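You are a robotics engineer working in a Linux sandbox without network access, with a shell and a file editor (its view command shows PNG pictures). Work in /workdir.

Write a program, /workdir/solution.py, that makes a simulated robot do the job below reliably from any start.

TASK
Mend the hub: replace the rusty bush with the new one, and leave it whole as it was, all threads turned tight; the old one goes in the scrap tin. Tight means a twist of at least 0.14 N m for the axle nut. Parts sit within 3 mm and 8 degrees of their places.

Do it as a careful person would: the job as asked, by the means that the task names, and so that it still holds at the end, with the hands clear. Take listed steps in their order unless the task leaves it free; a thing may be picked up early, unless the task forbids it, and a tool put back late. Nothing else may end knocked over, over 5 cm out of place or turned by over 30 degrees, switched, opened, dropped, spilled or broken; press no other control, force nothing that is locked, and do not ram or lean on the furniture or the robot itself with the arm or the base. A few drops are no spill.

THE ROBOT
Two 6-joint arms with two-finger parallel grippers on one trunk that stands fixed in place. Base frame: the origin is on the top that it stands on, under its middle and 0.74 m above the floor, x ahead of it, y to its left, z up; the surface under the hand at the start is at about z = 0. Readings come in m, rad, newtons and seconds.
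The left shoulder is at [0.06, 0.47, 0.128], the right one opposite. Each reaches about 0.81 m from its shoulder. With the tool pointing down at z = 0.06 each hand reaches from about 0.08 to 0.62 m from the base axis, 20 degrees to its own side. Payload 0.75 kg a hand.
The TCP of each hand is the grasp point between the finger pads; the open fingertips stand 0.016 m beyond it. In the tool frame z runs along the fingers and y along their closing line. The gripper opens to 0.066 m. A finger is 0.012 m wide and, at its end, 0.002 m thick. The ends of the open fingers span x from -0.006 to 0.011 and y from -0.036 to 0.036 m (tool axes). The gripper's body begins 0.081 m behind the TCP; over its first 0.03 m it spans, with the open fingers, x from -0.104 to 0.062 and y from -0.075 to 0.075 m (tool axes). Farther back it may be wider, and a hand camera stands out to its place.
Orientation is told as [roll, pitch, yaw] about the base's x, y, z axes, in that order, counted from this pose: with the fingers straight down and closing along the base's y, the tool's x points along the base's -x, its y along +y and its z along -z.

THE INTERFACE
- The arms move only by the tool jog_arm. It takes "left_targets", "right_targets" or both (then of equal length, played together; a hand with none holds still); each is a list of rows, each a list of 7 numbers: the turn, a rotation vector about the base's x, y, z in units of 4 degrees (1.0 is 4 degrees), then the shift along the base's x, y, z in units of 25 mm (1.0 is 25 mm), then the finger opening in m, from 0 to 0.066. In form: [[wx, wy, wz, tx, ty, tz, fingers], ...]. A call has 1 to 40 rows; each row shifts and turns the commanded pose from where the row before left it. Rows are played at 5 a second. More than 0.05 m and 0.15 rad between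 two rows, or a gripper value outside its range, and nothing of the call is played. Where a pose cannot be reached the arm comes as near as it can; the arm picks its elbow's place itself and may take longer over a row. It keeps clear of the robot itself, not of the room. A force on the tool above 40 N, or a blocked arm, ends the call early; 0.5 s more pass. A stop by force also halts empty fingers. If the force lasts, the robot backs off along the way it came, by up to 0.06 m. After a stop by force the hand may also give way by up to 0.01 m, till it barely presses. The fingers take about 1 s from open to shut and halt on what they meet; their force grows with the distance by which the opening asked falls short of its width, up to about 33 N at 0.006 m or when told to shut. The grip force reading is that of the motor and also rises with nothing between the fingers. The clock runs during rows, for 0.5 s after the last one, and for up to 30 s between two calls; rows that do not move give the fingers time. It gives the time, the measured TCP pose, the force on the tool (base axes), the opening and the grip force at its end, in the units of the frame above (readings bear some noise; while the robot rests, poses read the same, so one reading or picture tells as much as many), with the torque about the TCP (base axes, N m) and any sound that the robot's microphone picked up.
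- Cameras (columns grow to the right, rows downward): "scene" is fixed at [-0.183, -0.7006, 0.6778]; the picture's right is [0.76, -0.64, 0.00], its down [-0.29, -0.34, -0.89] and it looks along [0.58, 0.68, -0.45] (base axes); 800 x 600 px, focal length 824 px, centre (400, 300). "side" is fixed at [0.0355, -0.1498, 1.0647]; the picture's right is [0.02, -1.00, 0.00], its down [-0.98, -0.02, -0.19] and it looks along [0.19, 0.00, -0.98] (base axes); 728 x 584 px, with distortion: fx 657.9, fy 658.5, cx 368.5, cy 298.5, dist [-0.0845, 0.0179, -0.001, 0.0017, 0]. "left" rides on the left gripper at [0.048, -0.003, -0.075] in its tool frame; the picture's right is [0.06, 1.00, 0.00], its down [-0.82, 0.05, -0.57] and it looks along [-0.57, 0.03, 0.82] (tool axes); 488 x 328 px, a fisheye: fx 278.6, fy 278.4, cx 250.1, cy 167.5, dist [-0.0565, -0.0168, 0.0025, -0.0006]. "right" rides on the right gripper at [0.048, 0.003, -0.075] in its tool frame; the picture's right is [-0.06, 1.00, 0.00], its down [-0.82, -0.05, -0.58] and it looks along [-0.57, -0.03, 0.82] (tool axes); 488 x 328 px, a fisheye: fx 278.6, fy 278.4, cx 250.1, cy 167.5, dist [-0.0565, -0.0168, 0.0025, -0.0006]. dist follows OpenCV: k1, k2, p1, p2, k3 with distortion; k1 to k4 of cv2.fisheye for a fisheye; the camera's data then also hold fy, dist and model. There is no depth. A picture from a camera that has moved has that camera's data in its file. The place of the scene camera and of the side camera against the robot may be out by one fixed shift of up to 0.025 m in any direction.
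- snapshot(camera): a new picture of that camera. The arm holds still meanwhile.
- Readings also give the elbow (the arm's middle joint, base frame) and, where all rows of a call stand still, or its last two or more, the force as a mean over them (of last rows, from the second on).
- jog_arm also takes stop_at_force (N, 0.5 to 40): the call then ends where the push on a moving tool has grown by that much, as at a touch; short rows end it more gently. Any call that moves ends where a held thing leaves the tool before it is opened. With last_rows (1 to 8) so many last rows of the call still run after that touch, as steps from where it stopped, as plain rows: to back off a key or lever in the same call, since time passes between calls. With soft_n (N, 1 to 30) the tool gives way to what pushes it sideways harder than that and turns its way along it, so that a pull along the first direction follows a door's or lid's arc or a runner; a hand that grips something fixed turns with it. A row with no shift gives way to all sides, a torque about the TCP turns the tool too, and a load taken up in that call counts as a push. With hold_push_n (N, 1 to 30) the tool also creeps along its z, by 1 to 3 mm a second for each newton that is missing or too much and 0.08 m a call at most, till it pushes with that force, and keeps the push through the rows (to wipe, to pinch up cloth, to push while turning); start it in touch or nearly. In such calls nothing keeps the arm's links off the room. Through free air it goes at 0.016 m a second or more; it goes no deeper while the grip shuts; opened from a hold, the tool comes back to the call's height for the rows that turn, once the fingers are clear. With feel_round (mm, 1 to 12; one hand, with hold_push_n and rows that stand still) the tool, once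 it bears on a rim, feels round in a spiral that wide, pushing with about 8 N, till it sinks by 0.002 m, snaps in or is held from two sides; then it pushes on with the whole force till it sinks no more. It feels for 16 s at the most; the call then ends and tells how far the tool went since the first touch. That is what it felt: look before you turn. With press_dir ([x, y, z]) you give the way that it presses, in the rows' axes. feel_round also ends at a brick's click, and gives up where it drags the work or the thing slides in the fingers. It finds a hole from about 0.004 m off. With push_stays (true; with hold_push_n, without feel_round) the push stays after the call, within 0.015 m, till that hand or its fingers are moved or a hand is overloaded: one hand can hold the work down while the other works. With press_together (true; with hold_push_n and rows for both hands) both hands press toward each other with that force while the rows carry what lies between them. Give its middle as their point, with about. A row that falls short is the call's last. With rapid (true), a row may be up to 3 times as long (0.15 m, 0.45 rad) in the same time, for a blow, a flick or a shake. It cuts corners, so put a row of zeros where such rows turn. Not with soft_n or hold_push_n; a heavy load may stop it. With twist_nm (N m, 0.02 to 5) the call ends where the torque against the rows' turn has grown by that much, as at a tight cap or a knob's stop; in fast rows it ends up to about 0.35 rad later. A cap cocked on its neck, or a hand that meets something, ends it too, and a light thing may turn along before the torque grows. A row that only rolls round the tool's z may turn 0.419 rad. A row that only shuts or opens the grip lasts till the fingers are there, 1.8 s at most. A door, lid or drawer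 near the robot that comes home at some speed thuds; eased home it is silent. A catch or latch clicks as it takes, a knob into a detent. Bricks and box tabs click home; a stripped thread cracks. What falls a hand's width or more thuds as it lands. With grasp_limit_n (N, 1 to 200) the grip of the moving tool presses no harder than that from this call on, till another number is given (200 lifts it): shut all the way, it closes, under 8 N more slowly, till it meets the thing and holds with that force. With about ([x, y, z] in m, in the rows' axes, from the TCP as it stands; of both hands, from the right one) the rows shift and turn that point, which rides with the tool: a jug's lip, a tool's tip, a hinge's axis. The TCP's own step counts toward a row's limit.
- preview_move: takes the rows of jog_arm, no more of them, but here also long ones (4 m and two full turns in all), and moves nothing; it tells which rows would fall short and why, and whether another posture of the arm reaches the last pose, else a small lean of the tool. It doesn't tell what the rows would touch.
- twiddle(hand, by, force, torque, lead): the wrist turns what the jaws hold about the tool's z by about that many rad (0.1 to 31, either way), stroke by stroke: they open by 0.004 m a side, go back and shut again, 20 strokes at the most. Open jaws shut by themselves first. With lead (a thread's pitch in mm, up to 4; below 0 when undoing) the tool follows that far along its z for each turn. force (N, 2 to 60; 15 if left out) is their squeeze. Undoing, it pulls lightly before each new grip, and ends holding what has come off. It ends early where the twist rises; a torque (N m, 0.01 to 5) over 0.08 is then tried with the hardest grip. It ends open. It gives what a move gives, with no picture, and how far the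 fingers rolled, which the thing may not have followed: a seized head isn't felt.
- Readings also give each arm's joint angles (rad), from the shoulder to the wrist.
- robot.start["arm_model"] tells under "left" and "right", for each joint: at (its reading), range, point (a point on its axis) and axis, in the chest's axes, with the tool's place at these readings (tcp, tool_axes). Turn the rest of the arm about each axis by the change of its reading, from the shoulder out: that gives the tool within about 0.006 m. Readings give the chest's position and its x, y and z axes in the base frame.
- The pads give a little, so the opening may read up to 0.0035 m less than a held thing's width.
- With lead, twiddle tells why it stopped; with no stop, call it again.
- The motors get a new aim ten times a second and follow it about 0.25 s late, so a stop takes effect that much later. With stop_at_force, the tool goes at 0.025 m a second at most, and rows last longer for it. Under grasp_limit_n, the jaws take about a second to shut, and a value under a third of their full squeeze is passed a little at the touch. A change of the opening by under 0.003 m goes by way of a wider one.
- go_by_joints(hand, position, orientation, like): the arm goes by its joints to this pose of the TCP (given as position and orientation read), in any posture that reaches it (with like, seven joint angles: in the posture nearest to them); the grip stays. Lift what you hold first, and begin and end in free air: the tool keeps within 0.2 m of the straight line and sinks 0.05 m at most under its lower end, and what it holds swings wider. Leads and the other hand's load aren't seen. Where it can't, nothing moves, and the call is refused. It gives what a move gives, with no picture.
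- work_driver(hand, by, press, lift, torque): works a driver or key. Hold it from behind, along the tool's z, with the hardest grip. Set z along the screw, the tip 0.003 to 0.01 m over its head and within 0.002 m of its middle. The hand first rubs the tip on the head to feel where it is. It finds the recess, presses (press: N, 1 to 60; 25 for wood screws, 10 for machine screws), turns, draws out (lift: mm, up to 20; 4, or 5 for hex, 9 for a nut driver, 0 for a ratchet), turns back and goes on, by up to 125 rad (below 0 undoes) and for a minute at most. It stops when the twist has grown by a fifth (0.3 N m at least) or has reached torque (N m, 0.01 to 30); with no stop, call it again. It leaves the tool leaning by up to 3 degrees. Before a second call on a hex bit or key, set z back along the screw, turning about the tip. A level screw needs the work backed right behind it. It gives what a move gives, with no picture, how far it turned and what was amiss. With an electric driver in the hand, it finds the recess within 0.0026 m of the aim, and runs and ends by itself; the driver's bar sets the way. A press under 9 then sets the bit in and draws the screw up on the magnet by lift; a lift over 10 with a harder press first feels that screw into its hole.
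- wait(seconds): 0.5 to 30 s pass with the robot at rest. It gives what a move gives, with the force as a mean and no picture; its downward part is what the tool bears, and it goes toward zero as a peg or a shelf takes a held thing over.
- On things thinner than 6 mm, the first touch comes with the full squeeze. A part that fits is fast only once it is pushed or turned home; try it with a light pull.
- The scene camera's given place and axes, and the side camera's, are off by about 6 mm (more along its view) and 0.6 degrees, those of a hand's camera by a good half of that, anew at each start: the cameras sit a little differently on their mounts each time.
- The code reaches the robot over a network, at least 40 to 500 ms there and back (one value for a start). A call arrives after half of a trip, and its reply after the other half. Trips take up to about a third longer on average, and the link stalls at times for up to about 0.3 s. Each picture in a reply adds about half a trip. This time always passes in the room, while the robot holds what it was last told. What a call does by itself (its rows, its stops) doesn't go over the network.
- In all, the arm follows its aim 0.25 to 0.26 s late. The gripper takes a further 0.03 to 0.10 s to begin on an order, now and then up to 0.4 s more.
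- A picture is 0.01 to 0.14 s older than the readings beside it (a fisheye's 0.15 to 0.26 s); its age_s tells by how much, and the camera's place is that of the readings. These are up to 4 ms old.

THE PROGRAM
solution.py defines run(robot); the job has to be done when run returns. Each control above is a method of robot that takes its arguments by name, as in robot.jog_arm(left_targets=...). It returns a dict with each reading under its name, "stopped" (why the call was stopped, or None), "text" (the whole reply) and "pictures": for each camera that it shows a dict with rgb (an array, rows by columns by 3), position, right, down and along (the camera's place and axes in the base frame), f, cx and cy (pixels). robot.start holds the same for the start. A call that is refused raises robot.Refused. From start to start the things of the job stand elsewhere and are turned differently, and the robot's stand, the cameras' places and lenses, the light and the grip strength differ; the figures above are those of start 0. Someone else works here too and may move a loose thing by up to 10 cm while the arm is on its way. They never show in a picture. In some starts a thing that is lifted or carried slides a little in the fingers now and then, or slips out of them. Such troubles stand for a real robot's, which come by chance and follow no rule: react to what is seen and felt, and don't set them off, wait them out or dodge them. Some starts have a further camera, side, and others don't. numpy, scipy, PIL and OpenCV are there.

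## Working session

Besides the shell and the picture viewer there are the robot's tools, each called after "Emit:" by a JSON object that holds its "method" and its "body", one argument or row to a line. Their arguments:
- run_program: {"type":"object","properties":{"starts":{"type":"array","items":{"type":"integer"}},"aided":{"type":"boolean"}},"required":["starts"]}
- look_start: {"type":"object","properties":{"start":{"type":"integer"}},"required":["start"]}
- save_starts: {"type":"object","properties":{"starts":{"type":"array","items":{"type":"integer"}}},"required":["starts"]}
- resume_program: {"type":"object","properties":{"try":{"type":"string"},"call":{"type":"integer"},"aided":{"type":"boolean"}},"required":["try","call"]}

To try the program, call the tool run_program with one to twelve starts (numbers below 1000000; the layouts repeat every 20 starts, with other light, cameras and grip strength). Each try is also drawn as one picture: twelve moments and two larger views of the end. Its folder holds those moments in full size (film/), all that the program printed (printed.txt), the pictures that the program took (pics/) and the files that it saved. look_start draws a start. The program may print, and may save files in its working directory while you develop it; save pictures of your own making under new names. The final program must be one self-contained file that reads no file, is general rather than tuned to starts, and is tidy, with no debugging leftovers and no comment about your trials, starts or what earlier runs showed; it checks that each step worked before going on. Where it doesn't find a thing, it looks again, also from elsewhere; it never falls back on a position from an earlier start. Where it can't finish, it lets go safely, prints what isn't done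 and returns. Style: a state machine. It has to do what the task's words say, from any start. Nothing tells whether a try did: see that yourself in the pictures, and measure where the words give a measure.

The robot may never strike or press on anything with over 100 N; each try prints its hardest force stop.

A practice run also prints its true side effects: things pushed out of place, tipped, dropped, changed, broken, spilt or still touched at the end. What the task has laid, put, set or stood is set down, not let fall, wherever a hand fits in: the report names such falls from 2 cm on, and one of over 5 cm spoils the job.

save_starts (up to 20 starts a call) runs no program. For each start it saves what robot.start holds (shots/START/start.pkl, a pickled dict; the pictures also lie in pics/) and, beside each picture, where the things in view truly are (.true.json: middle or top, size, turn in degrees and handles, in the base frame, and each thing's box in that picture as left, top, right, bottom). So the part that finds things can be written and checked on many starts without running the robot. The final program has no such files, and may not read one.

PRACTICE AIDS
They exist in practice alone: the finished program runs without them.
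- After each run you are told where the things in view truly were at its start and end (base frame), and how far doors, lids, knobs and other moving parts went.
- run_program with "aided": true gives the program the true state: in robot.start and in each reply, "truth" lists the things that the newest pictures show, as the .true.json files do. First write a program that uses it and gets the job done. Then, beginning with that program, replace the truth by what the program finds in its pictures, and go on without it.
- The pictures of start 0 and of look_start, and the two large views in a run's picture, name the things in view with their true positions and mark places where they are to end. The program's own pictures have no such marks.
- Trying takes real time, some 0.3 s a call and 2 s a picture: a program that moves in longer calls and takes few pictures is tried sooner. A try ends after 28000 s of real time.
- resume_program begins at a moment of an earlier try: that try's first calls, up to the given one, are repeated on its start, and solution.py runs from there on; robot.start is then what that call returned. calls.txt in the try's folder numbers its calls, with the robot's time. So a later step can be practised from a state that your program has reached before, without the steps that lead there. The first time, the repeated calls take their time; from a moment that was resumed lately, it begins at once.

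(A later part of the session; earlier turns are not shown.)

```bash
cd /workdir && cat src/d_arm.py src/e_bench.py
```

```text
BODY = np.array([(x, y, z) for x in np.linspace(-0.11, 0.068, 15) for y in np.linspace(-0.08, 0.08, 13) for z in (-0.076, -0.111)]
                + [(x, y, z) for x, z in ((0.05, -0.068), (0.066, -0.06), (0.08, -0.08)) for y in np.linspace(-0.021, 0.021, 5)])


def hand_points(opening):
    """Points on the fingers, the gripper's body and its camera, in tool axes."""
    fingers = [(x, side * (opening / 2 + y), TIP - h) for h in np.linspace(0, 0.09, 16) for side in (-1, 1)
               for x in np.linspace(-0.002 - 0.29 * h, 0.009 + 0.21 * h, 6) for y in (0.065 * h, 0.002 + 0.39 * h)]
    return np.vstack([fingers, BODY])


class Arm:
    """One arm. Poses given to it and told by it are true ones: its readings, corrected by what its camera sees.

    Each joint sags under the arm's weight and sticks within a band round its command. The arm keeps track of the
    commanded pose (aim) and leads each joint by its sag, by its friction and by a bias that it learns as it moves.
    """

    FRICTION = np.array([0.002, 0.0115, 0.006, 0.003, 0.003, 0.003])

    def __init__(self, rig, name):
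        self.rig, self.name = rig, name
        self.kin = Kinematics(rig.state, name)
        self.side = np.sign(self.kin.shoulder[1])
        self.home = Fit([0.28, 0.4 * self.side, 0.25], tool_axes(0))
        self.offsets, self.shift, self.bias = np.zeros(6), np.zeros(3), np.zeros(6)
        self.opening = OPEN
        self.aim = self.read()
        self.part = self.hold = None
        self.update()
        self.mount = self.find_mount(View(rig.state['pictures'][name]))

    def value(self, key):
        return self.rig.state[self.name + '_' + key]

    def read(self):
        return Fit(self.value('position'), Rotation.from_euler('xyz', self.value('orientation')).as_matrix() @ FINGERS_DOWN)

    def update(self):
        """Joints and true pose from the newest readings."""
        q, read = np.array(self.value('joint angles'))[self.kin.used], self.read()
        error, J = self.kin.error(q, read.p, read.R)
        weighted = J.T * [30, 30, 30, 1, 1, 1]
        self.q = q + np.linalg.solve(weighted @ J + np.eye(6), weighted @ error)
        self.tool = self.pose(self.q)
        self.gap = self.value('finger_gap')

    def pose(self, q):
        p, R, _ = self.kin.forward(q + self.offsets)
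        return Fit(p + self.shift, R)

    def joints(self, pose, near=None):
        """The joint readings for a true pose; None if it is out of reach."""
        q = self.kin.inverse(pose.p - self.shift, pose.R, None if near is None else near + self.offsets)
        if q is not None and np.all((q - self.offsets > self.kin.low) & (q - self.offsets < self.kin.high)):
            return q - self.offsets
        return None

    def stretch(self, pose):
        return self.kin.stretch(pose.p - self.shift, pose.R)

    def within_reach(self, pose, stretch=0.975):
        """The pose, leaning outward about its fingertips as far as it takes to reach it."""
        axis = np.cross(toward(self.kin.bearing(pose.p)), UP)
        tip = pose.place(UP * TIP)
        for lean in np.arange(0, 45, 0.5) * DEG:
            R = turn(axis * lean) @ pose.R
            leaning = Fit(tip - R[:, 2] * TIP, R)
            if self.stretch(leaning) <= stretch and self.joints(leaning) is not None:
                break
        return leaning

    def points(self):
        """Points on the hand and on what it holds, in tool axes."""
        if self.part:
            return np.vstack([hand_points(self.part.width), self.hold.place(self.part.hull())])
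        return hand_points(self.opening)

    def find_mount(self, view):
        return fit_mount(view, self.read().inverse() @ Fit(view.p, view.R), self.gap)

    def look(self):
        """A new picture, with the camera where it truly is as far as known, and the fingers masked."""
        view = View(self.rig.call('snapshot', camera=self.name)['pictures'][self.name])
        if self.mount.share < 0.88 and self.opening == OPEN:
            self.mount = best([self.mount, self.find_mount(view)])
        self.register(view)
        view.clear &= ~finger_mask(view, self.tool, self.gap)
        return view

    def register(self, view):
        camera = self.tool @ self.mount
        view.p, view.R = camera.p, camera.R

    def correct(self, seen, true):
        """Take over the correction under which a thing seen at one pose lies at its true pose."""
        tool = true @ seen.inverse() @ self.tool
        for _ in range(3):
            error, J = self.kin.error(self.q + self.offsets, tool.p, tool.R)
            spread = J[3:].T * np.array([1, 1, 0.3, 1, 1, 1])[:, None]
            self.offsets = self.offsets + spread @ np.linalg.solve(J[3:] @ spread, error[3:])
        self.shift = tool.p - self.kin.forward(self.q + self.offsets)[0]
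        self.update()

    def play(self, poses, step=0.145, **options):
        """Command these poses (as read, not corrected) in rows that turn by step at most; tells whether all were played."""
        way = [self.aim]
        for pose in poses:
            last = way[-1]
            swing, shift = turn_vector(pose.R @ last.R.T), pose.p - last.p
            count = int(max(np.linalg.norm(swing) / step, np.linalg.norm(shift) / 0.045)) + 1
            way += [Fit(last.p + shift * share, turn(swing * share) @ last.R) for share in np.arange(1, count + 1) / count]
        for first in range(0, len(way) - 1, 40):
            chain = way[first:first + 41]
            rows = [np.r_[turn_vector(b.R @ a.R.T) / (4 * DEG), (b.p - a.p) / 0.025, self.opening].tolist()
                    for a, b in zip(chain, chain[1:])]
            reply = self.rig.call('jog_arm', **{self.name + '_targets': rows}, **options)
            short = bool(reply['stopped']) or 'out of reach' in reply['text']
            self.aim = self.command(self.q) if short else chain[-1]
            if self.part and not self.holds(self.part):
                raise Setback(f'the {self.part.name} slipped out')
            if short:
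                return False
        return True

    def holds(self, part):
        return self.gap > part.width - 0.005

    def go_home(self):
        """Go by the joints, which makes the commanded pose known."""
        angles = Rotation.from_matrix(self.home.R @ FINGERS_DOWN).as_euler('xyz')
        self.rig.call('go_by_joints', hand=self.name, position=self.home.p.tolist(), orientation=angles.tolist())
        self.aim = self.home

    def sag(self, q):
        p, R, _ = self.kin.forward(q)
        return np.array([0, 0.0025 - 0.043 * apart(p - 0.12 * R[:, 2], self.kin.shoulder), -0.008, 0, 0, 0]) + self.bias

    def command(self, q, lead=0):
        """The commanded pose under which the joints come to these readings."""
        return Fit(*self.kin.forward(q + self.sag(q) + lead)[:2])

    def slack(self):
        """How far the joints' friction can keep the tool from its height."""
        return max(self.FRICTION[1] * apart(self.tool.p, self.kin.shoulder), 0.005)

    def follow(self, path, free=True):
        """Run through these joint readings, each joint led by its friction, and leave each in the middle of its band."""
        steps = np.diff(np.vstack([self.q, path]), axis=0)
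        leads = np.sign(steps) * (np.abs(steps).sum(0) > 0.001) * self.FRICTION
        commands = [(self.q, leads[0]), *zip(path, leads)] + [(path[-1], leads[-1])] * 2 + [(path[-1], 0)]
        done = self.play([self.command(q, lead) for q, lead in commands])
        if free and not done:
            raise Setback(f'the {self.name} arm was stopped')
        if free:
            self.learn((path[-1] - self.q) * (leads[-1] != 0))
        return done

    def learn(self, miss):
        """Put a miss of the joints down partly to their bias, partly to an error in the aim."""
        causes = np.hstack([np.eye(6), 0.25 * np.linalg.pinv(self.kin.forward(self.q)[2])[:, :3]])
        step = 0.3 * np.linalg.pinv(causes) @ miss
        self.bias = np.clip(self.bias + step[:6], -0.02, 0.02)
        self.aim = self.aim.shifted(-0.25 * step[6:])

    def line(self, q, pose, speed):
        """Joint readings along the straight line from q to a pose, about speed apart."""
        goal = self.joints(pose)
        if goal is None:
            raise Setback(f'the {self.name} arm cannot reach {np.round(pose.p, 3)}')
        first, swing = self.pose(q).p, np.abs(goal - q)
        count = int(max(np.linalg.norm(pose.p - first) / speed, swing.sum() / 0.2, swing.max() / 0.1)) + 1
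        path = []
        for share in np.arange(1, count + 1) / count:
            between = q + (goal - q) * share
            straight = self.joints(Fit(first + (pose.p - first) * share, self.pose(between).R), between)
            path.append(between if straight is None else straight)
        return path

    def move(self, *poses, speed=0.025, free=True):
        path = [self.q]
        for pose in poses:
            path += self.line(path[-1], pose, speed)
        return self.follow(np.array(path[1:]), free)

    def nudge(self, pose):
        """A small correction that leaves the stiff shoulder alone and lets the tool tip a little instead."""
        error, J = self.kin.error(self.q + self.offsets, pose.p - self.shift, pose.R)
        weight = np.array([1, 1, 1, 0.03, 0.03, 0.05])
        J[:, 1] = 0
        self.follow((self.q + np.linalg.lstsq(J * weight[:, None], error * weight, rcond=1e-6)[0])[None])

    def rise(self, height):
        self.move(self.within_reach(self.tool.shifted(UP * height)), speed=0.01, free=False)

    def near(self, pose, within):
        return (apart(self.tool.p, pose.p) < within and abs(self.tool.p[2] - pose.p[2]) < 1.5 * within
                and np.linalg.norm(turn_vector(pose.R @ self.tool.R.T)) < 1.5 * DEG)

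    def settle(self, pose, within=0.8 * MM, tries=5):
        for _ in range(tries):
            if self.near(pose, within):
                return
            if self.near(pose, 2.5 * MM):
                self.nudge(pose)
            else:
                self.move(pose, speed=0.015)

    @property
    def upthrust(self):
        return self.value('contact_force')[2]

    @property
    def rolled(self):
        """The last joint's angle, anticlockwise from above."""
        return -self.kin.roll_sign * self.q[5]

    @property
    def twist(self):
        """The torque with which the tool turns its hold clockwise from above."""
        return -float(self.read().R[:, 2] @ self.value('torque'))

    def roll(self, angle, step=0.4, **options):
        """Turn the last joint alone, anticlockwise from above; tells whether it went all the way."""
        return self.play([Fit(self.aim.p, self.aim.R @ about_z(-angle * share)) for share in (0.5, 1)], step, **options)

    def fingers(self, opening):
        self.opening = float(np.clip(opening, 0, OPEN))
        self.play([self.aim] * 2)


class Rig:
    """The robot with its newest readings."""

    def __init__(self, robot):
        self.robot = robot
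        self.state = dict(robot.start)
        self.left, self.right = Arm(self, 'left'), Arm(self, 'right')

    def call(self, control, **arguments):
        try:
            reply = getattr(self.robot, control)(**arguments)
        except self.robot.Refused as refusal:
            raise Setback(f'{control} was refused: {refusal}') from refusal
        self.state.update(reply)
        self.left.update()
        self.right.update()
        return reply


class Bench:
    """What is known about the things on the bench, and which poses of a hand they allow."""

    def __init__(self):
        self.parts = Nut(), Spacer(), Sprocket(), RustyBush(), NewBush()
        self.nut, self.spacer, self.sprocket, self.rusty, self.bush = self.parts
        self.hub = self.tin = self.socket = None

    def bush_seat(self, k):
        return Fit(at_height(self.hub.place(seat_of(k)), BUSH_TOP), self.hub.R)

    def seat(self, part):
        if part.entry == BUSH_TOP:
            return self.bush_seat(self.socket)
        return Fit(at_height(self.hub.p, part.top), self.hub.R)

    def obstacles(self, without):
        """Upright slabs with round ends, as (one end, other end, radius, top)."""
        columns = [(np.zeros(3), 0.07, 0.25)]
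        if self.hub:
            columns += [(self.hub.p, radius, top) for radius, top in (
                (0.095, STAND_TOP), (0.067, HUB_TOP), (0.016, BUSH_TOP), (0.006, AXLE_TOP))]
            columns += [(self.bush_seat(k).p, 0.013, BUSH_TOP) for k in range(4) if k != self.socket]
        for part in self.parts:
            if part.pose and part not in without:
                middle, summit = part.middle(part.pose), part.summit(part.pose)
                columns += [(middle, part.radius, summit - part.boss), (middle, part.width / 2, summit)]
        slabs = [(p, p, radius, top) for p, radius, top in columns]
        if self.tin:
            corners = self.tin.place(np.array([(1, 1, 0), (1, -1, 0), (-1, -1, 0), (-1, 1, 0)]) * [0.053, 0.041, 0])
            slabs += [(a, b, 0.004, 0.046) for a, b in zip(corners, np.roll(corners, 1, 0))]
        return slabs

    def overlap(self, points, margin, without=()):
        """How far the points would have to rise to be over all that lies within margin."""
        depth = -1.0
        for a, b, radius, top in self.obstacles(without):
            along, offset = (b - a)[:2], points[:, :2] - a[:2]
            share = np.clip(offset @ along / (along @ along + 1e-12), 0, 1)
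            near = np.linalg.norm(offset - share[:, None] * along, axis=1) < radius + margin
            depth = max(depth, (top - points[near, 2]).max(initial=-1))
        return depth

    def has_room(self, part, fit):
        """Whether the part can be where it seems to be, with nothing else known to be there."""
        foot = max(fit.place(part.hull())[:, 2].min() + 0.005, STAND_TOP + 0.001)
        return NEAR < fit.p[0] < FAR and (part is self.sprocket
                                          or self.overlap(at_height(part.middle(fit), foot)[None], 0.003, [part]) < 0)

    def allows(self, arm, part, tool, lift, stretch):
        """Whether the arm reaches a pose and the one so far over it, with the hand clear, both open and shut on the part."""
        over = tool.shifted(UP * lift)
        return (max(arm.stretch(tool), arm.stretch(over)) < stretch and tool.place(BODY)[:, 2].min() > 0.022
                and all(self.overlap(tool.place(hand_points(part.width + more)), margin, [part]) < -0.001
                        for more, margin in ((0.02, 0.005), (0, 0.003)))
                and arm.joints(tool) is not None and arm.joints(over) is not None)

    def spin(self, arm, part, pose, hold, spins, lift):
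        """The pose, turned by one of the spins so that the arm can put the part there; None if none will do."""
        bearing = arm.kin.bearing(pose.p)
        for spin in sorted(spins, key=lambda spin: abs(wrap((pose @ hold.inverse()).yaw + spin - np.pi - bearing))):
            if self.allows(arm, part, (pose.spun(spin) @ hold.inverse()).shifted(UP * 0.005), lift - 0.005, part.stretch):
                return pose.spun(spin)
        return None

    def lift_height(self, part):
        """How far the part has to go straight up from where it is."""
        if part.pose.p[2] > HUB_TOP and apart(part.pose.p, self.seat(part).p) < 0.01:
            return max(part.rise(part.pose), 0.015)
        return 0.03

    def hold(self, arm, part, for_hub, leans=None):
        """The most upright way to take the part where it stands, that also serves at its seat if asked; or None."""
        ahead = arm.kin.bearing(part.pose.p) - part.pose.yaw
        ways = [(yaw, lean) for yaw in np.arange(0, 2 * np.pi - 0.01, part.period or 10 * DEG)
                for lean in np.array(leans or range(-20, part.lean + 1, 2)) * DEG]
        seat = self.seat(part)
        for yaw, lean in sorted(ways, key=lambda way: max(way[1], -1.3 * way[1]) + 0.1 * abs(wrap(way[0] - ahead))):
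            hold = part.hold(yaw, lean)
            if self.allows(arm, part, part.pose @ hold.inverse(), self.lift_height(part), part.stretch - 0.003) and (
                    not for_hub or self.spin(arm, part, seat, hold, part.spins(), part.rise(seat) + 0.004)):
                return hold
        return None

    def lying_hold(self, arm, part):
        """The best way to get at the lying part, whose top is then the end that faces the camera; or None."""
        ends = sorted(part.ends(part.pose), key=lambda end: end.R[:, 2] @ toward(arm.kin.bearing(end.p)))
        ways = [(rank + 4 * (end is ends[1]), lean * DEG, end) for end in ends for rank, lean in enumerate(part.lying_leans)]
        for _, lean, end in sorted(ways, key=lambda way: way[0]):
            hold = part.lying_hold(lean)
            if self.allows(arm, part, end @ hold.inverse(), 0.04, part.stretch):
                part.pose = end
                return hold
        return None

    def putting(self, arm, spot, tilts=None):
        """The held part's pose on the spot: tipped as asked; else upright, or so that it rights itself, or lying."""
        part = arm.part
        axis = unit(np.cross(UP, arm.hold.R[2]) + 1e-9)
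        for tilt in np.array(tilts or [0, 8, 16, 24, 30] + [90] * part.pose.lies) * DEG:
            pose = Fit(spot, turn(axis * tilt))
            pose = pose.shifted(at_height(spot - part.middle(pose), spot[2] - pose.place(part.hull())[:, 2].min()))
            pose = self.spin(arm, part, pose, arm.hold, np.arange(0, 360, 10) * DEG, 0.03)
            if pose:
                return pose
        raise Setback(f'the {arm.name} arm cannot put the {part.name} down there')

    def viewpoint(self, arm, point, distance, yaw=None, slant=0.0):
        """A pose of the tool that shows the point from about that distance, leaning by about slant; or None."""
        aside = (10 if arm.part else 22) * DEG
        sight = np.array([-np.sin(aside), 0, np.cos(aside)])
        for farther in np.arange(0, 0.15, 0.02):
            for lean in sorted(np.arange(-35, 50, 5) * DEG, key=lambda lean: abs(lean - slant)):
                R = tool_axes(arm.kin.bearing(point) if yaw is None else yaw, lean)
                pose = Fit(point - R @ (arm.mount.p + sight * (distance + farther)), R)
                points = pose.place(arm.points())
                if (arm.stretch(pose) < 0.95 and apart(pose.p, arm.kin.shoulder) > 0.2 and points[:, 2].min() > 0.095
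                        and arm.joints(pose) is not None and self.overlap(points, 0.015, [arm.part]) < -0.012):
                    return pose
        return None

    def route(self, arm, goal):
        """Poses that lead to the goal over everything between, and no higher. A held part is carried low."""
        points = arm.points()
        way = [arm.tool] + [arm.pose(q) for q in arm.line(arm.q, goal, 0.02)]
        needed = []
        for pose in way:
            if arm.part:
                pose = Fit(at_height(pose.p, min(arm.tool.p[2], goal.p[2])), pose.R)
            for _ in range(2):
                placed = pose.place(points)
                rise = max(0, self.overlap(placed, 0.02, [arm.part]) + 0.015, 0.06 - placed[:, 2].min())
                pose = arm.within_reach(pose.shifted(UP * rise))
            needed.append(pose.p[2])
        needed = np.max([needed[:1] + needed[:-1], needed, needed[1:] + needed[-1:]], axis=0)
        heights = np.minimum(np.maximum.accumulate(needed), np.maximum.accumulate(needed[::-1])[::-1])
        return [arm.within_reach(Fit(at_height(pose.p, z), pose.R)) for pose, z in zip(way, heights)] + [goal]

    def free_spot(self, arms, part, view, centre):
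        """The place near centre that these arms reach, where the picture shows bare ground and nothing known is near."""
        places, doubt = bare_places(view, centre, part.radius * 0.6 + 0.014)
        usable = (places[:, 0] > 0.15) & (places[:, 0] < 0.44 - part.radius)
        for arm in arms:
            usable &= np.abs(np.linalg.norm((places - arm.kin.shoulder)[:, :2], axis=1) - 0.395) < 0.155
        for other in self.parts:
            if other is not part and other.spot is not None:
                usable &= np.linalg.norm((places - other.spot)[:, :2], axis=1) > other.radius + part.radius + 0.04
        cost = doubt + 1.5 * np.linalg.norm((places - centre)[:, :2], axis=1)
        for k in np.argsort(cost):
            if usable[k] and self.overlap(places[k:k + 1], part.radius + part.room, [part]) <= 0:
                return places[k]
        return None
```

```bash
cd /workdir && cat src/f_hands.py
```

```text
class Eyes(Bench):
    """Moving about and looking."""

    def __init__(self, robot):
        super().__init__()
        self.rig = Rig(robot)
        self.arms = self.left, self.right = self.rig.left, self.rig.right

    def nearest_arms(self, point):
        return sorted(self.arms, key=lambda arm: apart(arm.kin.shoulder, point))

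    def other(self, arm):
        return self.left if arm is self.right else self.right

    def send_home(self, arm):
        if apart(arm.tool.p, arm.home.p) > 0.06 or arm.tool.p[2] < arm.home.p[2] - 0.06:
            arm.move(*self.route(arm, arm.home))

    def travel(self, arm, goal):
        self.send_home(self.other(arm))
        if apart(arm.tool.p, goal.p) < 0.012 and np.linalg.norm(turn_vector(goal.R @ arm.tool.R.T)) < 0.2:
            arm.move(goal, speed=0.015)
        else:
            arm.move(*self.route(arm, goal))

    def look(self, arm):
        """A picture; it tells anew how a held part sits in the fingers, and then leaves that part out."""
        view = arm.look()
        part = arm.part
        if part:
            fit = part.in_hand(view, arm.tool, arm.hold)
            note('in hand', part.name, round(fit.share, 2), change(fit, arm.tool @ arm.hold))
            if fit.share > SURE - 0.1:
                arm.hold = arm.tool.inverse() @ fit
            arm.hold.share = fit.share
            view.cover((arm.tool @ arm.hold).place(part.hull()))
        return view

    def look_at(self, arm, point, distance, *way):
        """A picture of the point; empty fingers open wide to be out of its way."""
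        if not arm.part:
            arm.opening = OPEN
        pose = self.viewpoint(arm, point, distance, *way)
        if not pose:
            raise Setback(f'the {arm.name} arm cannot look at {np.round(point, 2)}')
        self.travel(arm, pose)
        return self.look(arm)

    def sight_hub(self, arm, view, close=True):
        """Correct the arm, and the picture's place, by where the picture shows the hub."""
        radius = 0.006 if close else 0.025
        if self.sprocket.seated:
            true = self.hub
            seen = find_sprocket(view, true, radius, (2 if close else 6) * DEG, 12 * DEG)
        else:
            true = Fit(at_height(self.hub.p, BUSH_TOP), self.hub.R)
            empty = None if self.rusty.seated or self.bush.seated else self.socket
            shape = hub_shape(self.socket if self.rusty.seated else None, empty)
            seen = find_bare_hub(view, true, shape, radius, 0.008 if close else 0.04)
        note('hub', round(seen.share, 2), change(seen, true))
        if seen.share < SURE:
            if close:
                return self.sight_hub(arm, view, False)
            raise Setback('the hub does not show as it should')
        arm.correct(seen, true)
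        arm.register(view)
        return view

    def look_at_hub(self, arm):
        return self.look_at(arm, at_height(self.hub.p, PLATE), 0.17)

    def visit_hub(self, arm):
        return self.sight_hub(arm, self.look_at_hub(arm), close=False)

    def check_seat(self, arm, part):
        """Look whether the part sits on the hub, and tell the picture."""
        view = self.look_at_hub(arm)
        if part is not self.sprocket:
            self.sight_hub(arm, view, close=False)
        part.seated = part.sits(view, self.seat(part))
        if part.seated:
            part.pose = self.seat(part)
        return view

    def recognise(self, part, view, guess, radius):
        """Whether the picture shows the part near the guess; notes its pose if so."""
        fit = part.locate(view, guess, radius)
        note('recognise', part.name, round(fit.share, 2), change(fit, guess))
        rivals = [other for other in (self.nut, self.spacer, self.bush) if other is not part and part is not self.sprocket]
        if (fit.share < SURE or not self.has_room(part, fit)
                or any(other.locate(view, fit, 0.002).share > fit.share + 0.05 for other in rivals)):
            return False
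        part.pose = part.resting(fit)
        return True

    def confirm(self, part, guess):
        """Whether a close look at the guess shows the part. A lying one is looked at from an end."""
        if sum(apart(guess.p, place) < 0.015 for place in part.missed) > 1:
            return False
        for arm in self.nearest_arms(guess.p):
            ends = part.ends(guess) if guess.lies else [guess]
            for end in sorted(ends, key=lambda end: end.R[:, 2] @ toward(arm.kin.bearing(end.p))):
                way = (heading(-end.R[:, 2]), 20 * DEG) if end.lies else ()
                if self.viewpoint(arm, end.p, 0.18, *way):
                    return self.recognise(part, self.look_at(arm, end.p, 0.18, *way), end, 0.015)
        return False

    def sweep(self, centre, distance, arms=None):
        """Pictures of the bench with the points that they aim at: at centre, then farther and farther round it."""
        points = [np.array([x, y, BOARD / 2]) for x in (0.18, 0.36) for y in np.arange(-0.42, 0.43, 0.14)]
        points.sort(key=lambda p: apart(p, centre) + 0.2 * (self.nearest_arms(p) != self.nearest_arms(centre)))
        for point in [at_height(centre, BOARD / 2)] + points:
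            arm = (arms or self.nearest_arms(point))[0]
            if self.viewpoint(arm, point, distance):
                yield point, self.look_at(arm, point, distance)

    def pick_out(self, part, view, level, centre, radius):
        """Whether one of the likely things in the picture turns out to be the part."""
        standing, lying = part.scan(view, level, centre, radius)
        note('scan', np.round(centre, 2), [(np.round(f.p, 3), round(float(f.share), 2)) for f in standing + lying])
        likely = [fit for fit in standing if fit.share > SURE - 0.05] + [fit for fit in lying if fit.share > 0.3]
        likely = [fit for fit in likely if self.has_room(part, fit)]
        return any(self.confirm(part, fit) for fit in distinct(likely, 3, 0.025))

    def find_on_hub(self, part):
        """Whether a lost part turns up on its seat or elsewhere on the hub."""
        view = self.check_seat(self.nearest_arms(self.hub.p)[0], part)
        return part.seated or self.pick_out(part, view, PLATE if self.sprocket.seated else HUB_TOP, self.hub.p, 0.07)

    def find(self, part):
        """Look for a loose part where it was, then farther and farther round there."""
        last = part.pose
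        centre = last.p if last else self.hub.p + [-0.1, 0.16, 0]
        if not (last and self.confirm(part, last)
                or apart(centre, self.hub.p) < 0.1 and self.find_on_hub(part)
                or any(self.pick_out(part, view, BOARD / 2, point, 0.17) for point, view in self.sweep(centre, 0.25))):
            part.missed.clear()
            raise Setback(f'the {part.name} is nowhere to be seen')
        if part is self.sprocket and not part.seated and abs(wrap(part.pose.yaw - last.yaw)) > np.pi / 2:
            part.pose = part.pose.spun(np.pi)

    def find_tin(self, arm):
        """Look for the tin, and tell the picture that shows it. A held part hides some of it."""
        least = 0.45 if arm.part else 0.7
        for point, view in self.sweep(self.tin.p if self.tin else self.hub.p + [-0.03, 0.2, 0], 0.27, [arm]):
            tin = find_tin(view, least)
            if tin and apart(tin.p, point) > 0.015:
                view = self.look_at(arm, tin.p, 0.27)
                tin = find_tin(view, least)
            if tin:
                self.tin = tin
                note('tin', tin.p, round(tin.yaw / DEG))
                return view
        raise Setback('the scrap tin is nowhere to be seen')

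    def choose_spot(self, arm, part, for_both=False):
        """Look for bare ground to park the part on, where this arm or both arms reach it; else keep the spot it has."""
        centres = [self.hub.p + [x, y * arm.side, 0] for x, y in ((-0.06, 0.24), (-0.12, 0.1), (-0.06, 0.36))]
        for centre in centres * (not for_both) + [(0.19, 0.0)]:
            centre = at_height(centre, BOARD / 2)
            spot = self.free_spot(self.arms if for_both else [arm], part, self.look_at(arm, centre, 0.34), centre)
            note('spot', part.name, spot)
            if spot is not None:
                part.spot = spot
                return
        if for_both or part.spot is None or self.overlap(part.spot[None], part.radius + 0.02, [part]) > 0:
            raise Setback(f'there is no room to park the {part.name}')


class Hands(Eyes):
    """Taking and putting."""

    def close_in(self, arm, part, hold):
        """Bring the open fingers round the part, by sight."""
        arm.fingers(part.width + 0.02)
        grip = part.pose @ hold.inverse()
        over = UP * (part.summit(part.pose) + 0.008 - grip.place(UP * TIP)[2])
        self.travel(arm, grip.shifted(over))
        for _ in range(4):
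            view = arm.look()
            if part.seated:
                self.sight_hub(arm, view)
            elif not self.recognise(part, view, part.pose, 0.012):
                part.missed.append(part.pose.p)
                raise Setback(f'the {part.name} is no longer where it was')
            grip = part.pose @ hold.inverse()
            if arm.near(grip.shifted(over), 3 * MM):
                break
            arm.move(grip.shifted(over), speed=0.015)
        arm.move(grip, speed=0.006)
        arm.settle(grip, 1 * MM, 3)

    def shut_on(self, arm, part):
        arm.fingers(0)
        if not -0.0035 < arm.gap - part.width < (0.0035 if part.pose.lies else 0.001):
            raise Setback(f'the fingers did not shut on the {part.name}')

    def lift(self, arm, part):
        """Lift the gripped part clear; tells whether it came."""
        grip = arm.tool
        arm.part, arm.hold = part, grip.inverse() @ part.pose
        arm.hold.p[1] = 0
        for height, lag in ((0.01, 0.008), (self.lift_height(part), 0.012)):
            arm.move(grip.shifted(UP * height), speed=0.006, free=False)
            note('lift', round((grip.p[2] + height - arm.tool.p[2]) * 1000, 1), arm.value('contact_force'))
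            if arm.tool.p[2] < grip.p[2] + height - lag or part is self.nut and arm.upthrust < -10:
                arm.move(grip, speed=0.006, free=False)
                arm.part = None
                return False
        part.seated = False
        self.look(arm)
        return True

    def grab(self, arm, part, hold):
        if part.seated or part is self.sprocket and part.pose.p[2] < HUB_TOP:
            self.visit_hub(arm)
        self.close_in(arm, part, hold)
        self.shut_on(arm, part)
        if not self.lift(arm, part):
            raise Setback(f'the {part.name} does not come')

    def tip_over(self, arm, part, hold):
        """Draw the fingertips over a lying part from behind, so that it falls on the end that faces the camera."""
        self.close_in(arm, part, hold)
        arm.fingers(0.004)
        way = part.pose.R[:, 2]
        arm.move(arm.tool.shifted(way * 0.022 + UP * 0.008), speed=0.004, free=False)
        arm.rise(0.025)
        part.pose = part.standing(part.pose.p + way * 0.01 - UP * part.width / 2)
        self.find(part)

    def stand_up(self, part):
        """Take a lying part with the hand leaning one way, and put it down with the hand leaning the other way."""
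        for arm in self.nearest_arms(part.pose.p):
            hold = self.lying_hold(arm, part)
            if hold and part is self.nut:
                return self.tip_over(arm, part, hold)
            if hold:
                self.choose_spot(arm, part)
                self.grab(arm, part, hold)
                return self.park(arm)
        raise Setback(f'no arm can take the lying {part.name}')

    def pass_over(self, arm, part):
        """Have this arm bring the part within reach of the other."""
        hold = self.hold(arm, part, False)
        if not hold:
            raise Setback(f'no arm can take the {part.name}')
        self.choose_spot(arm, part, for_both=True)
        self.grab(arm, part, hold)
        self.park(arm)

    def take(self, part, arms, for_hub=False):
        """Take the part with that of these arms which has to lean least, and tell which."""
        for _ in range(4):
            if part.pose.lies:
                self.stand_up(part)
                continue
            ways = [(arm, hold) for arm in arms for hold in [self.hold(arm, part, for_hub)] if hold]
            if not ways:
                self.pass_over(self.other(arms[0]), part)
                continue
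            arm, hold = max(ways, key=lambda way: round(way[1].tilt, 2))
            if part.pose.p[2] < HUB_TOP:
                part.spot = part.pose.p - UP * part.height
            self.grab(arm, part, hold)
            return arm
        raise Setback(f'the {part.name} does not get into a good place for taking')

    def lower(self, arm, goal, beyond):
        """Go straight down till something bears the hand, or so far beyond the goal; tells the height over the goal."""
        slack = arm.slack()
        for height in np.arange(arm.tool.p[2] - goal.p[2], -beyond - 2 * slack, -0.6 * slack)[1:]:
            done = arm.move(goal.shifted(UP * height), speed=0.005, free=False)
            if not done or arm.tool.p[2] - goal.p[2] - height > slack or arm.upthrust > 10:
                break
        arm.move(arm.tool.shifted(UP * 0.001), free=False)
        note('lowered', change(arm.tool, goal))
        return arm.tool.p[2] - goal.p[2]

    def let_go(self, arm):
        part = arm.part
        part.pose = part.resting(arm.tool @ arm.hold)
        arm.part = None
        arm.fingers(part.width + 0.016)
        arm.rise(part.summit(part.pose) + 0.012 - arm.tool.place(UP * TIP)[2])

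    def hover(self, arm, spot, height, tilts=None):
        """Bring the held part so high over the spot, and look."""
        self.travel(arm, (self.putting(arm, spot, tilts) @ arm.hold.inverse()).shifted(UP * height))
        return self.look(arm)

    def set_down(self, arm, spot, tilts=None):
        self.hover(arm, spot, 0.022, tilts)
        goal = self.putting(arm, spot, tilts) @ arm.hold.inverse()
        height = self.lower(arm, goal, 0.03)
        if height > 0.012:
            height = self.lower(arm, goal, 0.03)
        if not -0.03 < height < 0.019:
            raise Setback(f'the {arm.part.name} found no footing')
        self.let_go(arm)

    def park(self, arm):
        part = arm.part
        self.set_down(arm, part.spot)
        if not self.recognise(part, arm.look(), part.pose, 0.012):
            self.find(part)

    def line_up(self, arm, pose, over):
        """Bring the held part over this pose on the hub, by sight; tells the tool's pose that puts it there."""
        for _ in range(4):
            view = self.look(arm)
            if arm.hold.share <= SURE - 0.1:
                raise Setback(f'the {arm.part.name} does not sit well in the fingers')
            if arm.part is not self.sprocket:
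                self.sight_hub(arm, view)
            goal = pose @ arm.hold.inverse()
            if arm.near(goal.shifted(over), 1.5 * MM):
                break
            arm.settle(goal.shifted(over), tries=2)
        arm.settle(goal.shifted(over))
        return goal

    def insert(self, arm):
        """Put the held part on its seat and let go. Where it stands up on an edge, try a little aside or turned."""
        part = arm.part
        over = UP * part.rise(self.seat(part))
        seat = aim = self.spin(arm, part, self.seat(part), arm.hold, part.spins(), over[2])
        if not seat:
            raise Setback(f'the {part.name} is held the wrong way for its seat')
        self.travel(arm, (seat @ arm.hold.inverse()).shifted(over))
        outward = about_z(arm.kin.bearing(seat.p))
        for attempt, aside in enumerate(((-2, 0), (2, 0), (0, 2), (0, -2), (-4, 0), (4, 0), (0, 0))):
            goal = self.line_up(arm, aim, over)
            height = self.lower(arm, goal, 0.004)
            if height < 0.007 and part is self.nut:
                self.sight_hub(arm, self.look(arm))
                height = (arm.tool @ arm.hold).p[2] - seat.p[2]
                note('seen height', round(height * 1000, 1))
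            if height < 0.005:
                self.let_go(arm)
                part.pose, part.seated = seat, True
                return
            arm.move(goal.shifted(over), speed=0.008, free=False)
            if part is self.sprocket and height < 0.03:
                aim = Fit(aim.p, seat.R).spun((-1) ** attempt * (attempt // 2 + 1) * 3 * DEG)
            else:
                aim = seat.shifted(outward[:, :2] @ aside * MM)
        raise Setback(f'the {part.name} does not go onto its seat')
```

```bash
cd /workdir && cat src/g_job.py src/dev.py
```

```text
class Job(Hands):
    """The state machine. Each state does one step, checks it and names the next state.

    After a setback the hands are freed and the same state begins anew, from what is then found on the bench.
    """

    def __init__(self, robot):
        super().__init__(robot)
        self.wrench, self.setbacks = None, 0

    def survey(self):
        for arm in self.arms:
            arm.go_home()
        self.find_hub()
        for arm in (self.right, self.left):
            self.visit_hub(arm)
        self.wrench = self.nearest_arms(self.hub.p)[0]
        return 'find_loose_things'

    def find_hub(self):
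        for y in (0, 0.15, -0.15):
            point = np.array([0.34, y, PLATE])
            fits, _ = self.sprocket.scan(self.look_at(self.right, point, 0.25), PLATE - self.sprocket.height, point, 0.16)
            if best(fits).share > SURE - 0.1:
                fit = self.sprocket.locate(self.look_at(self.right, best(fits).p, 0.19), best(fits), 0.02)
                note('hub', best(fits).share, fit.share, fit.p)
                if fit.share > SURE:
                    self.hub = Fit(at_height(fit.p, PLATE), about_z(fit.yaw))
                    self.right.correct(fit, self.hub)
                    for part in (self.nut, self.spacer, self.sprocket):
                        part.pose, part.seated = self.seat(part), True
                    return
        raise Setback('the hub is nowhere to be seen')

    def find_loose_things(self):
        self.find_tin(self.left)
        self.find(self.bush)
        self.choose_spot(self.right, self.sprocket)
        return 'take_off_nut'

    def sight_nut(self, view):
        """Note how high the nut sits on the axle and how it is turned, if the picture shows that well."""
        fit = self.nut.on_axle(view, self.hub.p)
        note('nut', round(fit.share, 2), np.round((fit.p - at_height(self.hub.p, 0.15)) * 1000, 1), round(fit.yaw / DEG))
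        if fit.share > 0.45:
            self.nut.pose = Fit(at_height(self.hub.p, fit.p[2]), about_z(fit.yaw))

    def nut_height(self):
        return self.nut.pose.p[2] - self.nut.height - NUT_SEAT

    def wrench_pose(self, arm, roll):
        """A grip on the nut's flats with the last joint at most that far rolled, anticlockwise from above."""
        bearing = arm.kin.bearing(self.hub.p)
        yaw = bearing + roll - np.sign(roll) * self.nut.period / 2
        yaw += wrap(self.nut.pose.yaw - yaw, self.nut.period)
        depth = self.nut.depth + np.clip(self.nut_height(), 0, 0.002)
        return arm.within_reach(Fit(self.nut.pose.p + UP * (TIP - depth), tool_axes(yaw)), self.nut.stretch)

    def reach_for_nut(self, arm):
        """Bring the fingers round the nut, unless they are there."""
        if apart(arm.tool.p, self.hub.p) < 0.01 and arm.tool.p[2] < self.nut.pose.p[2] + 0.012:
            return
        self.sight_nut(self.visit_hub(arm))
        arm.fingers(0.036)
        self.travel(arm, arm.within_reach(self.wrench_pose(arm, 0.5).shifted(UP * 0.016)))
        self.sight_nut(self.sight_hub(arm, arm.look()))
        arm.move(self.wrench_pose(arm, 0.5), speed=0.006)

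    def grip_nut(self, arm, roll):
        """With the fingers round the nut: open, roll back and shut on its flats."""
        arm.fingers(0.036)
        arm.roll(roll - np.sign(roll) * 0.2 - arm.rolled)
        self.sight_nut(self.sight_hub(arm, arm.look()))
        for within in (0.7 * MM, 1.7 * MM):
            arm.settle(self.wrench_pose(arm, roll), within, 4)
        note('grip', change(arm.tool, self.wrench_pose(arm, roll)))
        self.shut_on(arm, self.nut)

    def turn_nut(self, arm, angle, step=0.4, **options):
        """Turn the gripped nut anticlockwise from above; tells whether it went all the way."""
        before = arm.rolled
        done = arm.roll(angle, step, **options)
        turned = arm.rolled - before
        height = np.clip(self.nut.pose.p[2] + PITCH * turned / (2 * np.pi), NUT_SEAT + self.nut.height, self.nut.top + 0.001)
        self.nut.pose = Fit(at_height(self.hub.p, height), self.nut.pose.spun(turned).R)
        return done

    def unscrew_nut(self, arm):
        """Give the nut as many turns as its thread needs, and more while it does not come."""
        self.reach_for_nut(arm)
        needed = (NUT_FREE + 0.0008 - NUT_SEAT - self.nut_height()) / PITCH * 2 * np.pi
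        for _ in range(4):
            while needed > 0:
                self.grip_nut(arm, -ROLL)
                needed -= ROLL - arm.rolled
                self.turn_nut(arm, ROLL - arm.rolled)
            self.grip_nut(arm, 0.5)
            if self.lift(arm, self.nut):
                return
            needed = 3 * np.pi
        raise Setback('the nut does not come off')

    def take_off(self, arm, part):
        """Get the part off the hub and onto the bench."""
        if not part.seated:
            self.find(part)
        if part.pose.p[2] > HUB_TOP:
            self.choose_spot(arm, part)
            if part is self.nut and part.seated:
                self.unscrew_nut(arm)
            else:
                self.take(part, [arm])
            self.park(arm)

    def take_off_nut(self):
        self.take_off(self.wrench, self.nut)
        return 'take_off_spacer'

    def take_off_spacer(self):
        self.take_off(self.wrench, self.spacer)
        return 'take_off_sprocket'

    def take_off_sprocket(self):
        self.take_off(self.right, self.sprocket)
        return 'find_rusty_bush'

    def find_rusty_bush(self):
        view = self.visit_hub(self.left)
        shares = [rust(view, self.bush_seat(k).p) for k in range(4)]
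        note('rust', np.round(shares, 2))
        if max(shares) < sorted(shares)[-2] + 0.1:
            raise Setback('no bush shows as rusty')
        self.socket = int(np.argmax(shares))
        self.rusty.pose, self.rusty.seated = self.seat(self.rusty), True
        return 'scrap_rusty_bush'

    def in_tin(self, part):
        x, y, _ = np.abs(self.tin.inverse().place(at_height(part.middle(part.pose), TIN_TOP)))
        return x < 0.05 and y < 0.037

    def scrap_rusty_bush(self):
        """Carry it low, and let go only over the tin's floor. The state ends when the bush shows in the tin."""
        arm, rusty = self.left, self.rusty
        view = self.find_tin(arm)
        if not rusty.seated:
            if holds_rust(view, self.tin):
                rusty.pose = rusty.standing(at_height(self.tin.p, BOARD))
            else:
                self.find(rusty)
            if self.in_tin(rusty):
                return 'fit_new_bush'
        self.take(rusty, [arm])
        for _ in range(4):
            rusty.spot = at_height(self.tin.p, BOARD)
            view = self.hover(arm, rusty.spot, 0.044)
            share = tin_scores(view, redness(view), grid(self.tin.p, 0.008, 0.004), self.tin.yaw, 0.3).max()
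            note('tin under', round(share, 2))
            if share > SURE:
                break
            self.find_tin(arm)
        self.set_down(arm, at_height(self.tin.p, BOARD))
        return 'scrap_rusty_bush'

    def fit(self, part):
        """Get the part from the bench onto its seat."""
        if not part.seated:
            self.find(part)
        if part.seated:
            return
        arms = [self.right] if part is self.sprocket else self.nearest_arms(self.seat(part).p)
        arm = self.take(part, arms, for_hub=True)
        self.insert(arm)
        self.check_seat(arm, part)
        if not part.seated:
            raise Setback(f'the {part.name} does not show on its seat')

    def fit_new_bush(self):
        self.fit(self.bush)
        return 'fit_sprocket'

    def fit_sprocket(self):
        self.fit(self.sprocket)
        return 'fit_spacer'

    def fit_spacer(self):
        self.fit(self.spacer)
        return 'fit_nut'

    def fit_nut(self):
        self.fit(self.nut)
        self.reach_for_nut(self.wrench)
        return 'run_nut_down' if self.nut_height() > 0.0025 else 'lay_nut_down'

    def lay_nut_down(self):
        """A nut that slides over the thread is the wrong way up. From its side it can be tipped onto its other face."""
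        arm, nut = self.wrench, self.nut
        if nut.seated:
            self.choose_spot(arm, nut)
            self.reach_for_nut(arm)
            self.grip_nut(arm, 0.5)
            if not self.lift(arm, nut):
                return 'run_nut_down'
            self.park(arm)
        else:
            self.find(nut)
        hold = self.hold(arm, nut, False, [-34]) or self.hold(arm, nut, False, [-30])
        if hold and not nut.pose.lies:
            self.grab(arm, nut, hold)
            self.set_down(arm, nut.spot, [86, 82, 78, 74, 70])
        return 'fit_nut'

    def run_nut_down(self):
        arm = self.wrench
        self.reach_for_nut(arm)
        for _ in range(12):
            self.grip_nut(arm, ROLL)
            if not self.turn_nut(arm, -ROLL - arm.rolled, 0.3, twist_nm=0.12):
                if self.nut_height() < 0.003:
                    return 'tighten_nut'
                self.grip_nut(arm, -ROLL)
                self.turn_nut(arm, ROLL - arm.rolled)
        if self.nut_height() < 0.0025:
            arm.fingers(0.036)
            return 'lay_nut_down'
        raise Setback('the nut does not run down')

    def tighten_nut(self):
        """Turn in small steps till the twist is well over what is asked, or the flats begin to prise the fingers open."""
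        arm = self.wrench
        self.reach_for_nut(arm)
        self.grip_nut(arm, 1.5)
        gap, twists = arm.gap, []
        while len(twists) < 40 and arm.gap < gap + 0.0014 and sum(twists[-3:]) < 3 * 0.24:
            self.turn_nut(arm, -0.04)
            twists.append(arm.twist)
        note('twists', np.round(twists, 2))
        arm.fingers(0.036)
        arm.rise(0.025)
        self.sight_nut(self.visit_hub(arm))
        if np.mean(twists[-4:]) < 0.18 or self.nut_height() > 0.003:
            raise Setback('the nut is not tight')
        return 'withdraw'

    def withdraw(self):
        for arm in self.arms:
            self.send_home(arm)
        return 'done'

    def free_hands(self):
        """Put down what a hand still holds, note where a part was lost, and lift the open fingers clear."""
        for arm in self.arms:
            part = arm.part
            if part and arm.holds(part):
                arm.rise(0.01)
                if self.setbacks > 1 and part is not self.sprocket:
                    self.choose_spot(arm, part)
                self.set_down(arm, part.spot)
            elif part:
                part.pose = part.standing(at_height(arm.tool.p, BOARD / 2), (arm.tool @ arm.hold).yaw)
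                part.seated, arm.part = False, None
            if arm.opening < 0.03:
                arm.fingers(arm.gap + 0.016)
            if arm.tool.p[2] < 0.2:
                arm.rise(0.025)

    def work(self, state='survey'):
        troubled = False
        for _ in range(45):
            if state == 'done' or self.setbacks > 6:
                break
            try:
                if troubled:
                    self.free_hands()
                troubled = False
                checkpoint(self, state)
                state, self.setbacks = getattr(self, state)(), 0
            except (Setback, ValueError, cv2.error) as setback:
                say(f'{state}: {setback}')
                self.setbacks, troubled = self.setbacks + 1, True
        if state != 'done':
            self.give_up(state)

    def give_up(self, state):
        print(f'The hub is not mended: the step "{state.replace("_", " ")}" and those after it are not done.')
        for step in (self.free_hands, self.withdraw):
            try:
                step()
            except Setback as setback:
                print(setback)


def run(robot):
    Job(robot).work()


import pickle, os
np.set_printoptions(precision=4, suppress=True, linewidth=200)
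RESUME = None
_look = Arm.look
_n = [0]
def _dev_look(self):
    v = _look(self)
    d = {k: x for k, x in v.__dict__.items() if k in ('focal', 'middle', 'dist', 'p', 'R')}
    d['clear'] = np.packbits(v.clear)
    pr = lambda f: f and (f.p, f.R)
    pickle.dump(dict(view=d, arm=self.name, tool=pr(self.tool), hold=pr(self.hold) if self.part else None, part=getattr(self.part, 'name', None), q=self.q, state={k: x for k, x in self.rig.state.items() if k not in ('pictures', 'text', 'arm_model')}, shift=self.shift, offsets=self.offsets, mount=pr(self.mount),
                     hub=pr(_job[0].hub), socket=_job[0].socket, poses={p.name: pr(p.pose) for p in _job[0].parts}), open(f'snap{_n[0]:03d}.pkl', 'wb'))
    cv2.imwrite(f'snap{_n[0]:03d}.png', v.rgb[..., ::-1]); v.number = _n[0]; _n[0] += 1
    return v
Arm.look = _dev_look
_call = Rig.call
_c = [0]
_job = [None]
def angles(R): return np.round(np.degrees(Rotation.from_matrix(R @ FINGERS_DOWN).as_euler('xyz')), 1)
def change(a, b): return f'{np.round((a.p - b.p) * 1000, 1)} {np.round(turn_vector(a.R @ b.R.T) / DEG, 1)}'
def _dev_call(self, control, **a):
    r = _call(self, control, **a); _c[0] += 1
    h = a.get('hand') or a.get('camera') or ('left' if 'left_targets' in a else 'right')
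    if h not in ('left', 'right'): h = 'left'
    s = self.state; arm = getattr(self, h)
    extra = {k: v for k, v in r.items() if not k.startswith(('left', 'right', 'chest', 'stops so')) and k not in ('stopped', 'text', 'time', 'pictures', 'truth', 'taken')}
    with open('trace.txt', 'a') as f:
        if control == 'snapshot': print(_c[0], f'snap{_n[0]}', h[0], file=f)
        else: print(_c[0], f"{s['time']:.0f}", h[0], np.round(arm.tool.p * 1000, 1), angles(arm.tool.R), 'F', np.round(s[h + '_contact_force']).astype(int), 'Tz', s[h + '_torque'][2], 'gap', round(s[h + '_finger_gap'] * 1000, 1),
              {k: v for k, v in a.items() if 'targets' not in k and k not in ('hand', 'camera', 'position', 'orientation')} or '', (r.get('stopped') or '')[:90], extra or '', 'OUT OF REACH ' + r['text'][-300:] if 'out of reach' in r['text'] else '', file=f)
    return r
Rig.call = _dev_call
_follow = Arm.follow
def _dev_follow(self, path, free=True):
    d = dict(call=_c[0] + 1, arm=self.name, before=self.q, path=np.array(path), bias=self.bias.copy(), free=free, part=getattr(self.part, 'name', None), goal=self.pose(path[-1]).p)
    r = _follow(self, path, free)
    d.update(after=self.q, p=self.tool.p, F=self.value('contact_force'), T=self.value('torque'), done=r)
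    with open('moves.pkl', 'ab') as f: pickle.dump(d, f)
    return r
Arm.follow = _dev_follow
def note(*a):
    with open('trace.txt', 'a') as f: print('   #', *a, file=f)
def say(*a):
    print(f'[{_c[0]}]', *a); note(*a)
    import sys, traceback
    if sys.exc_info()[0] not in (None, Setback): print('BUG', traceback.format_exc())
_init = Job.__init__
def _dev_init(self, robot):
    _init(self, robot); _job[0] = self
Job.__init__ = _dev_init
def _pack(job):
    pr = lambda f: f and (f.p, f.R)
    plain = lambda o: {k: (('fit', pr(v)) if isinstance(v, Fit) else ('part', job.parts.index(v)) if isinstance(v, Part) else ('arm', v.name) if isinstance(v, Arm) else ('raw', v))
                       for k, v in o.__dict__.items() if not isinstance(v, (Rig, Kinematics, Shape, tuple))}
    return dict(job=plain(job), parts=[{k: v for k, v in plain(p).items() if k in ('pose', 'seated', 'spot')} for p in job.parts], arms=[plain(a) for a in job.arms], start=job.rig._start, c=_c[0], n=_n[0])
def _unpack(job, d):
    def put(o, items):
        for k, (kind, v) in items.items():
            setattr(o, k, Fit(*v) if kind == 'fit' else job.parts[v] if kind == 'part' else getattr(job, v) if kind == 'arm' else v)
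    put(job, d['job'])
    for o, items in zip(job.parts + job.arms, d['parts'] + d['arms']): put(o, items)
    _c[0], _n[0] = d['c'], d['n']
def checkpoint(job, state):
    _job[0] = job
    note('=====', state, 'at call', _c[0])
    d = _pack(job); d['state'] = state
    pickle.dump(d, open(f'ck{_c[0]:04d}_{state}.pkl', 'wb'))
def run(robot):
    if RESUME:
        import glob
        d = pickle.load(open(glob.glob(f'/workdir/runs/{RESUME[0]}*/ck{RESUME[1]:04d}_*.pkl')[0], 'rb'))
        class Proxy:
            start = d['start']
            def __getattr__(self, k): return getattr(robot, k)
        job = Job(Proxy()); job.rig._start = d['start']; _unpack(job, d)
        job.rig.state.update(robot.start)
        for a in job.arms: a.update()
        _job[0] = job
        if 'experiment' in globals(): return experiment(job)
        return job.work(RESUME[2] if len(RESUME) > 2 else d['state'])
    job = Job(robot); job.rig._start = dict(robot.start); _job[0] = job
    job.rig._start['pictures'] = {k: v for k, v in robot.start['pictures'].items() if k in ('left', 'right')}
    note('mount', job.left.mount.share, job.right.mount.share)
    if 'experiment' in globals(): return experiment(job)
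    job.work()
```

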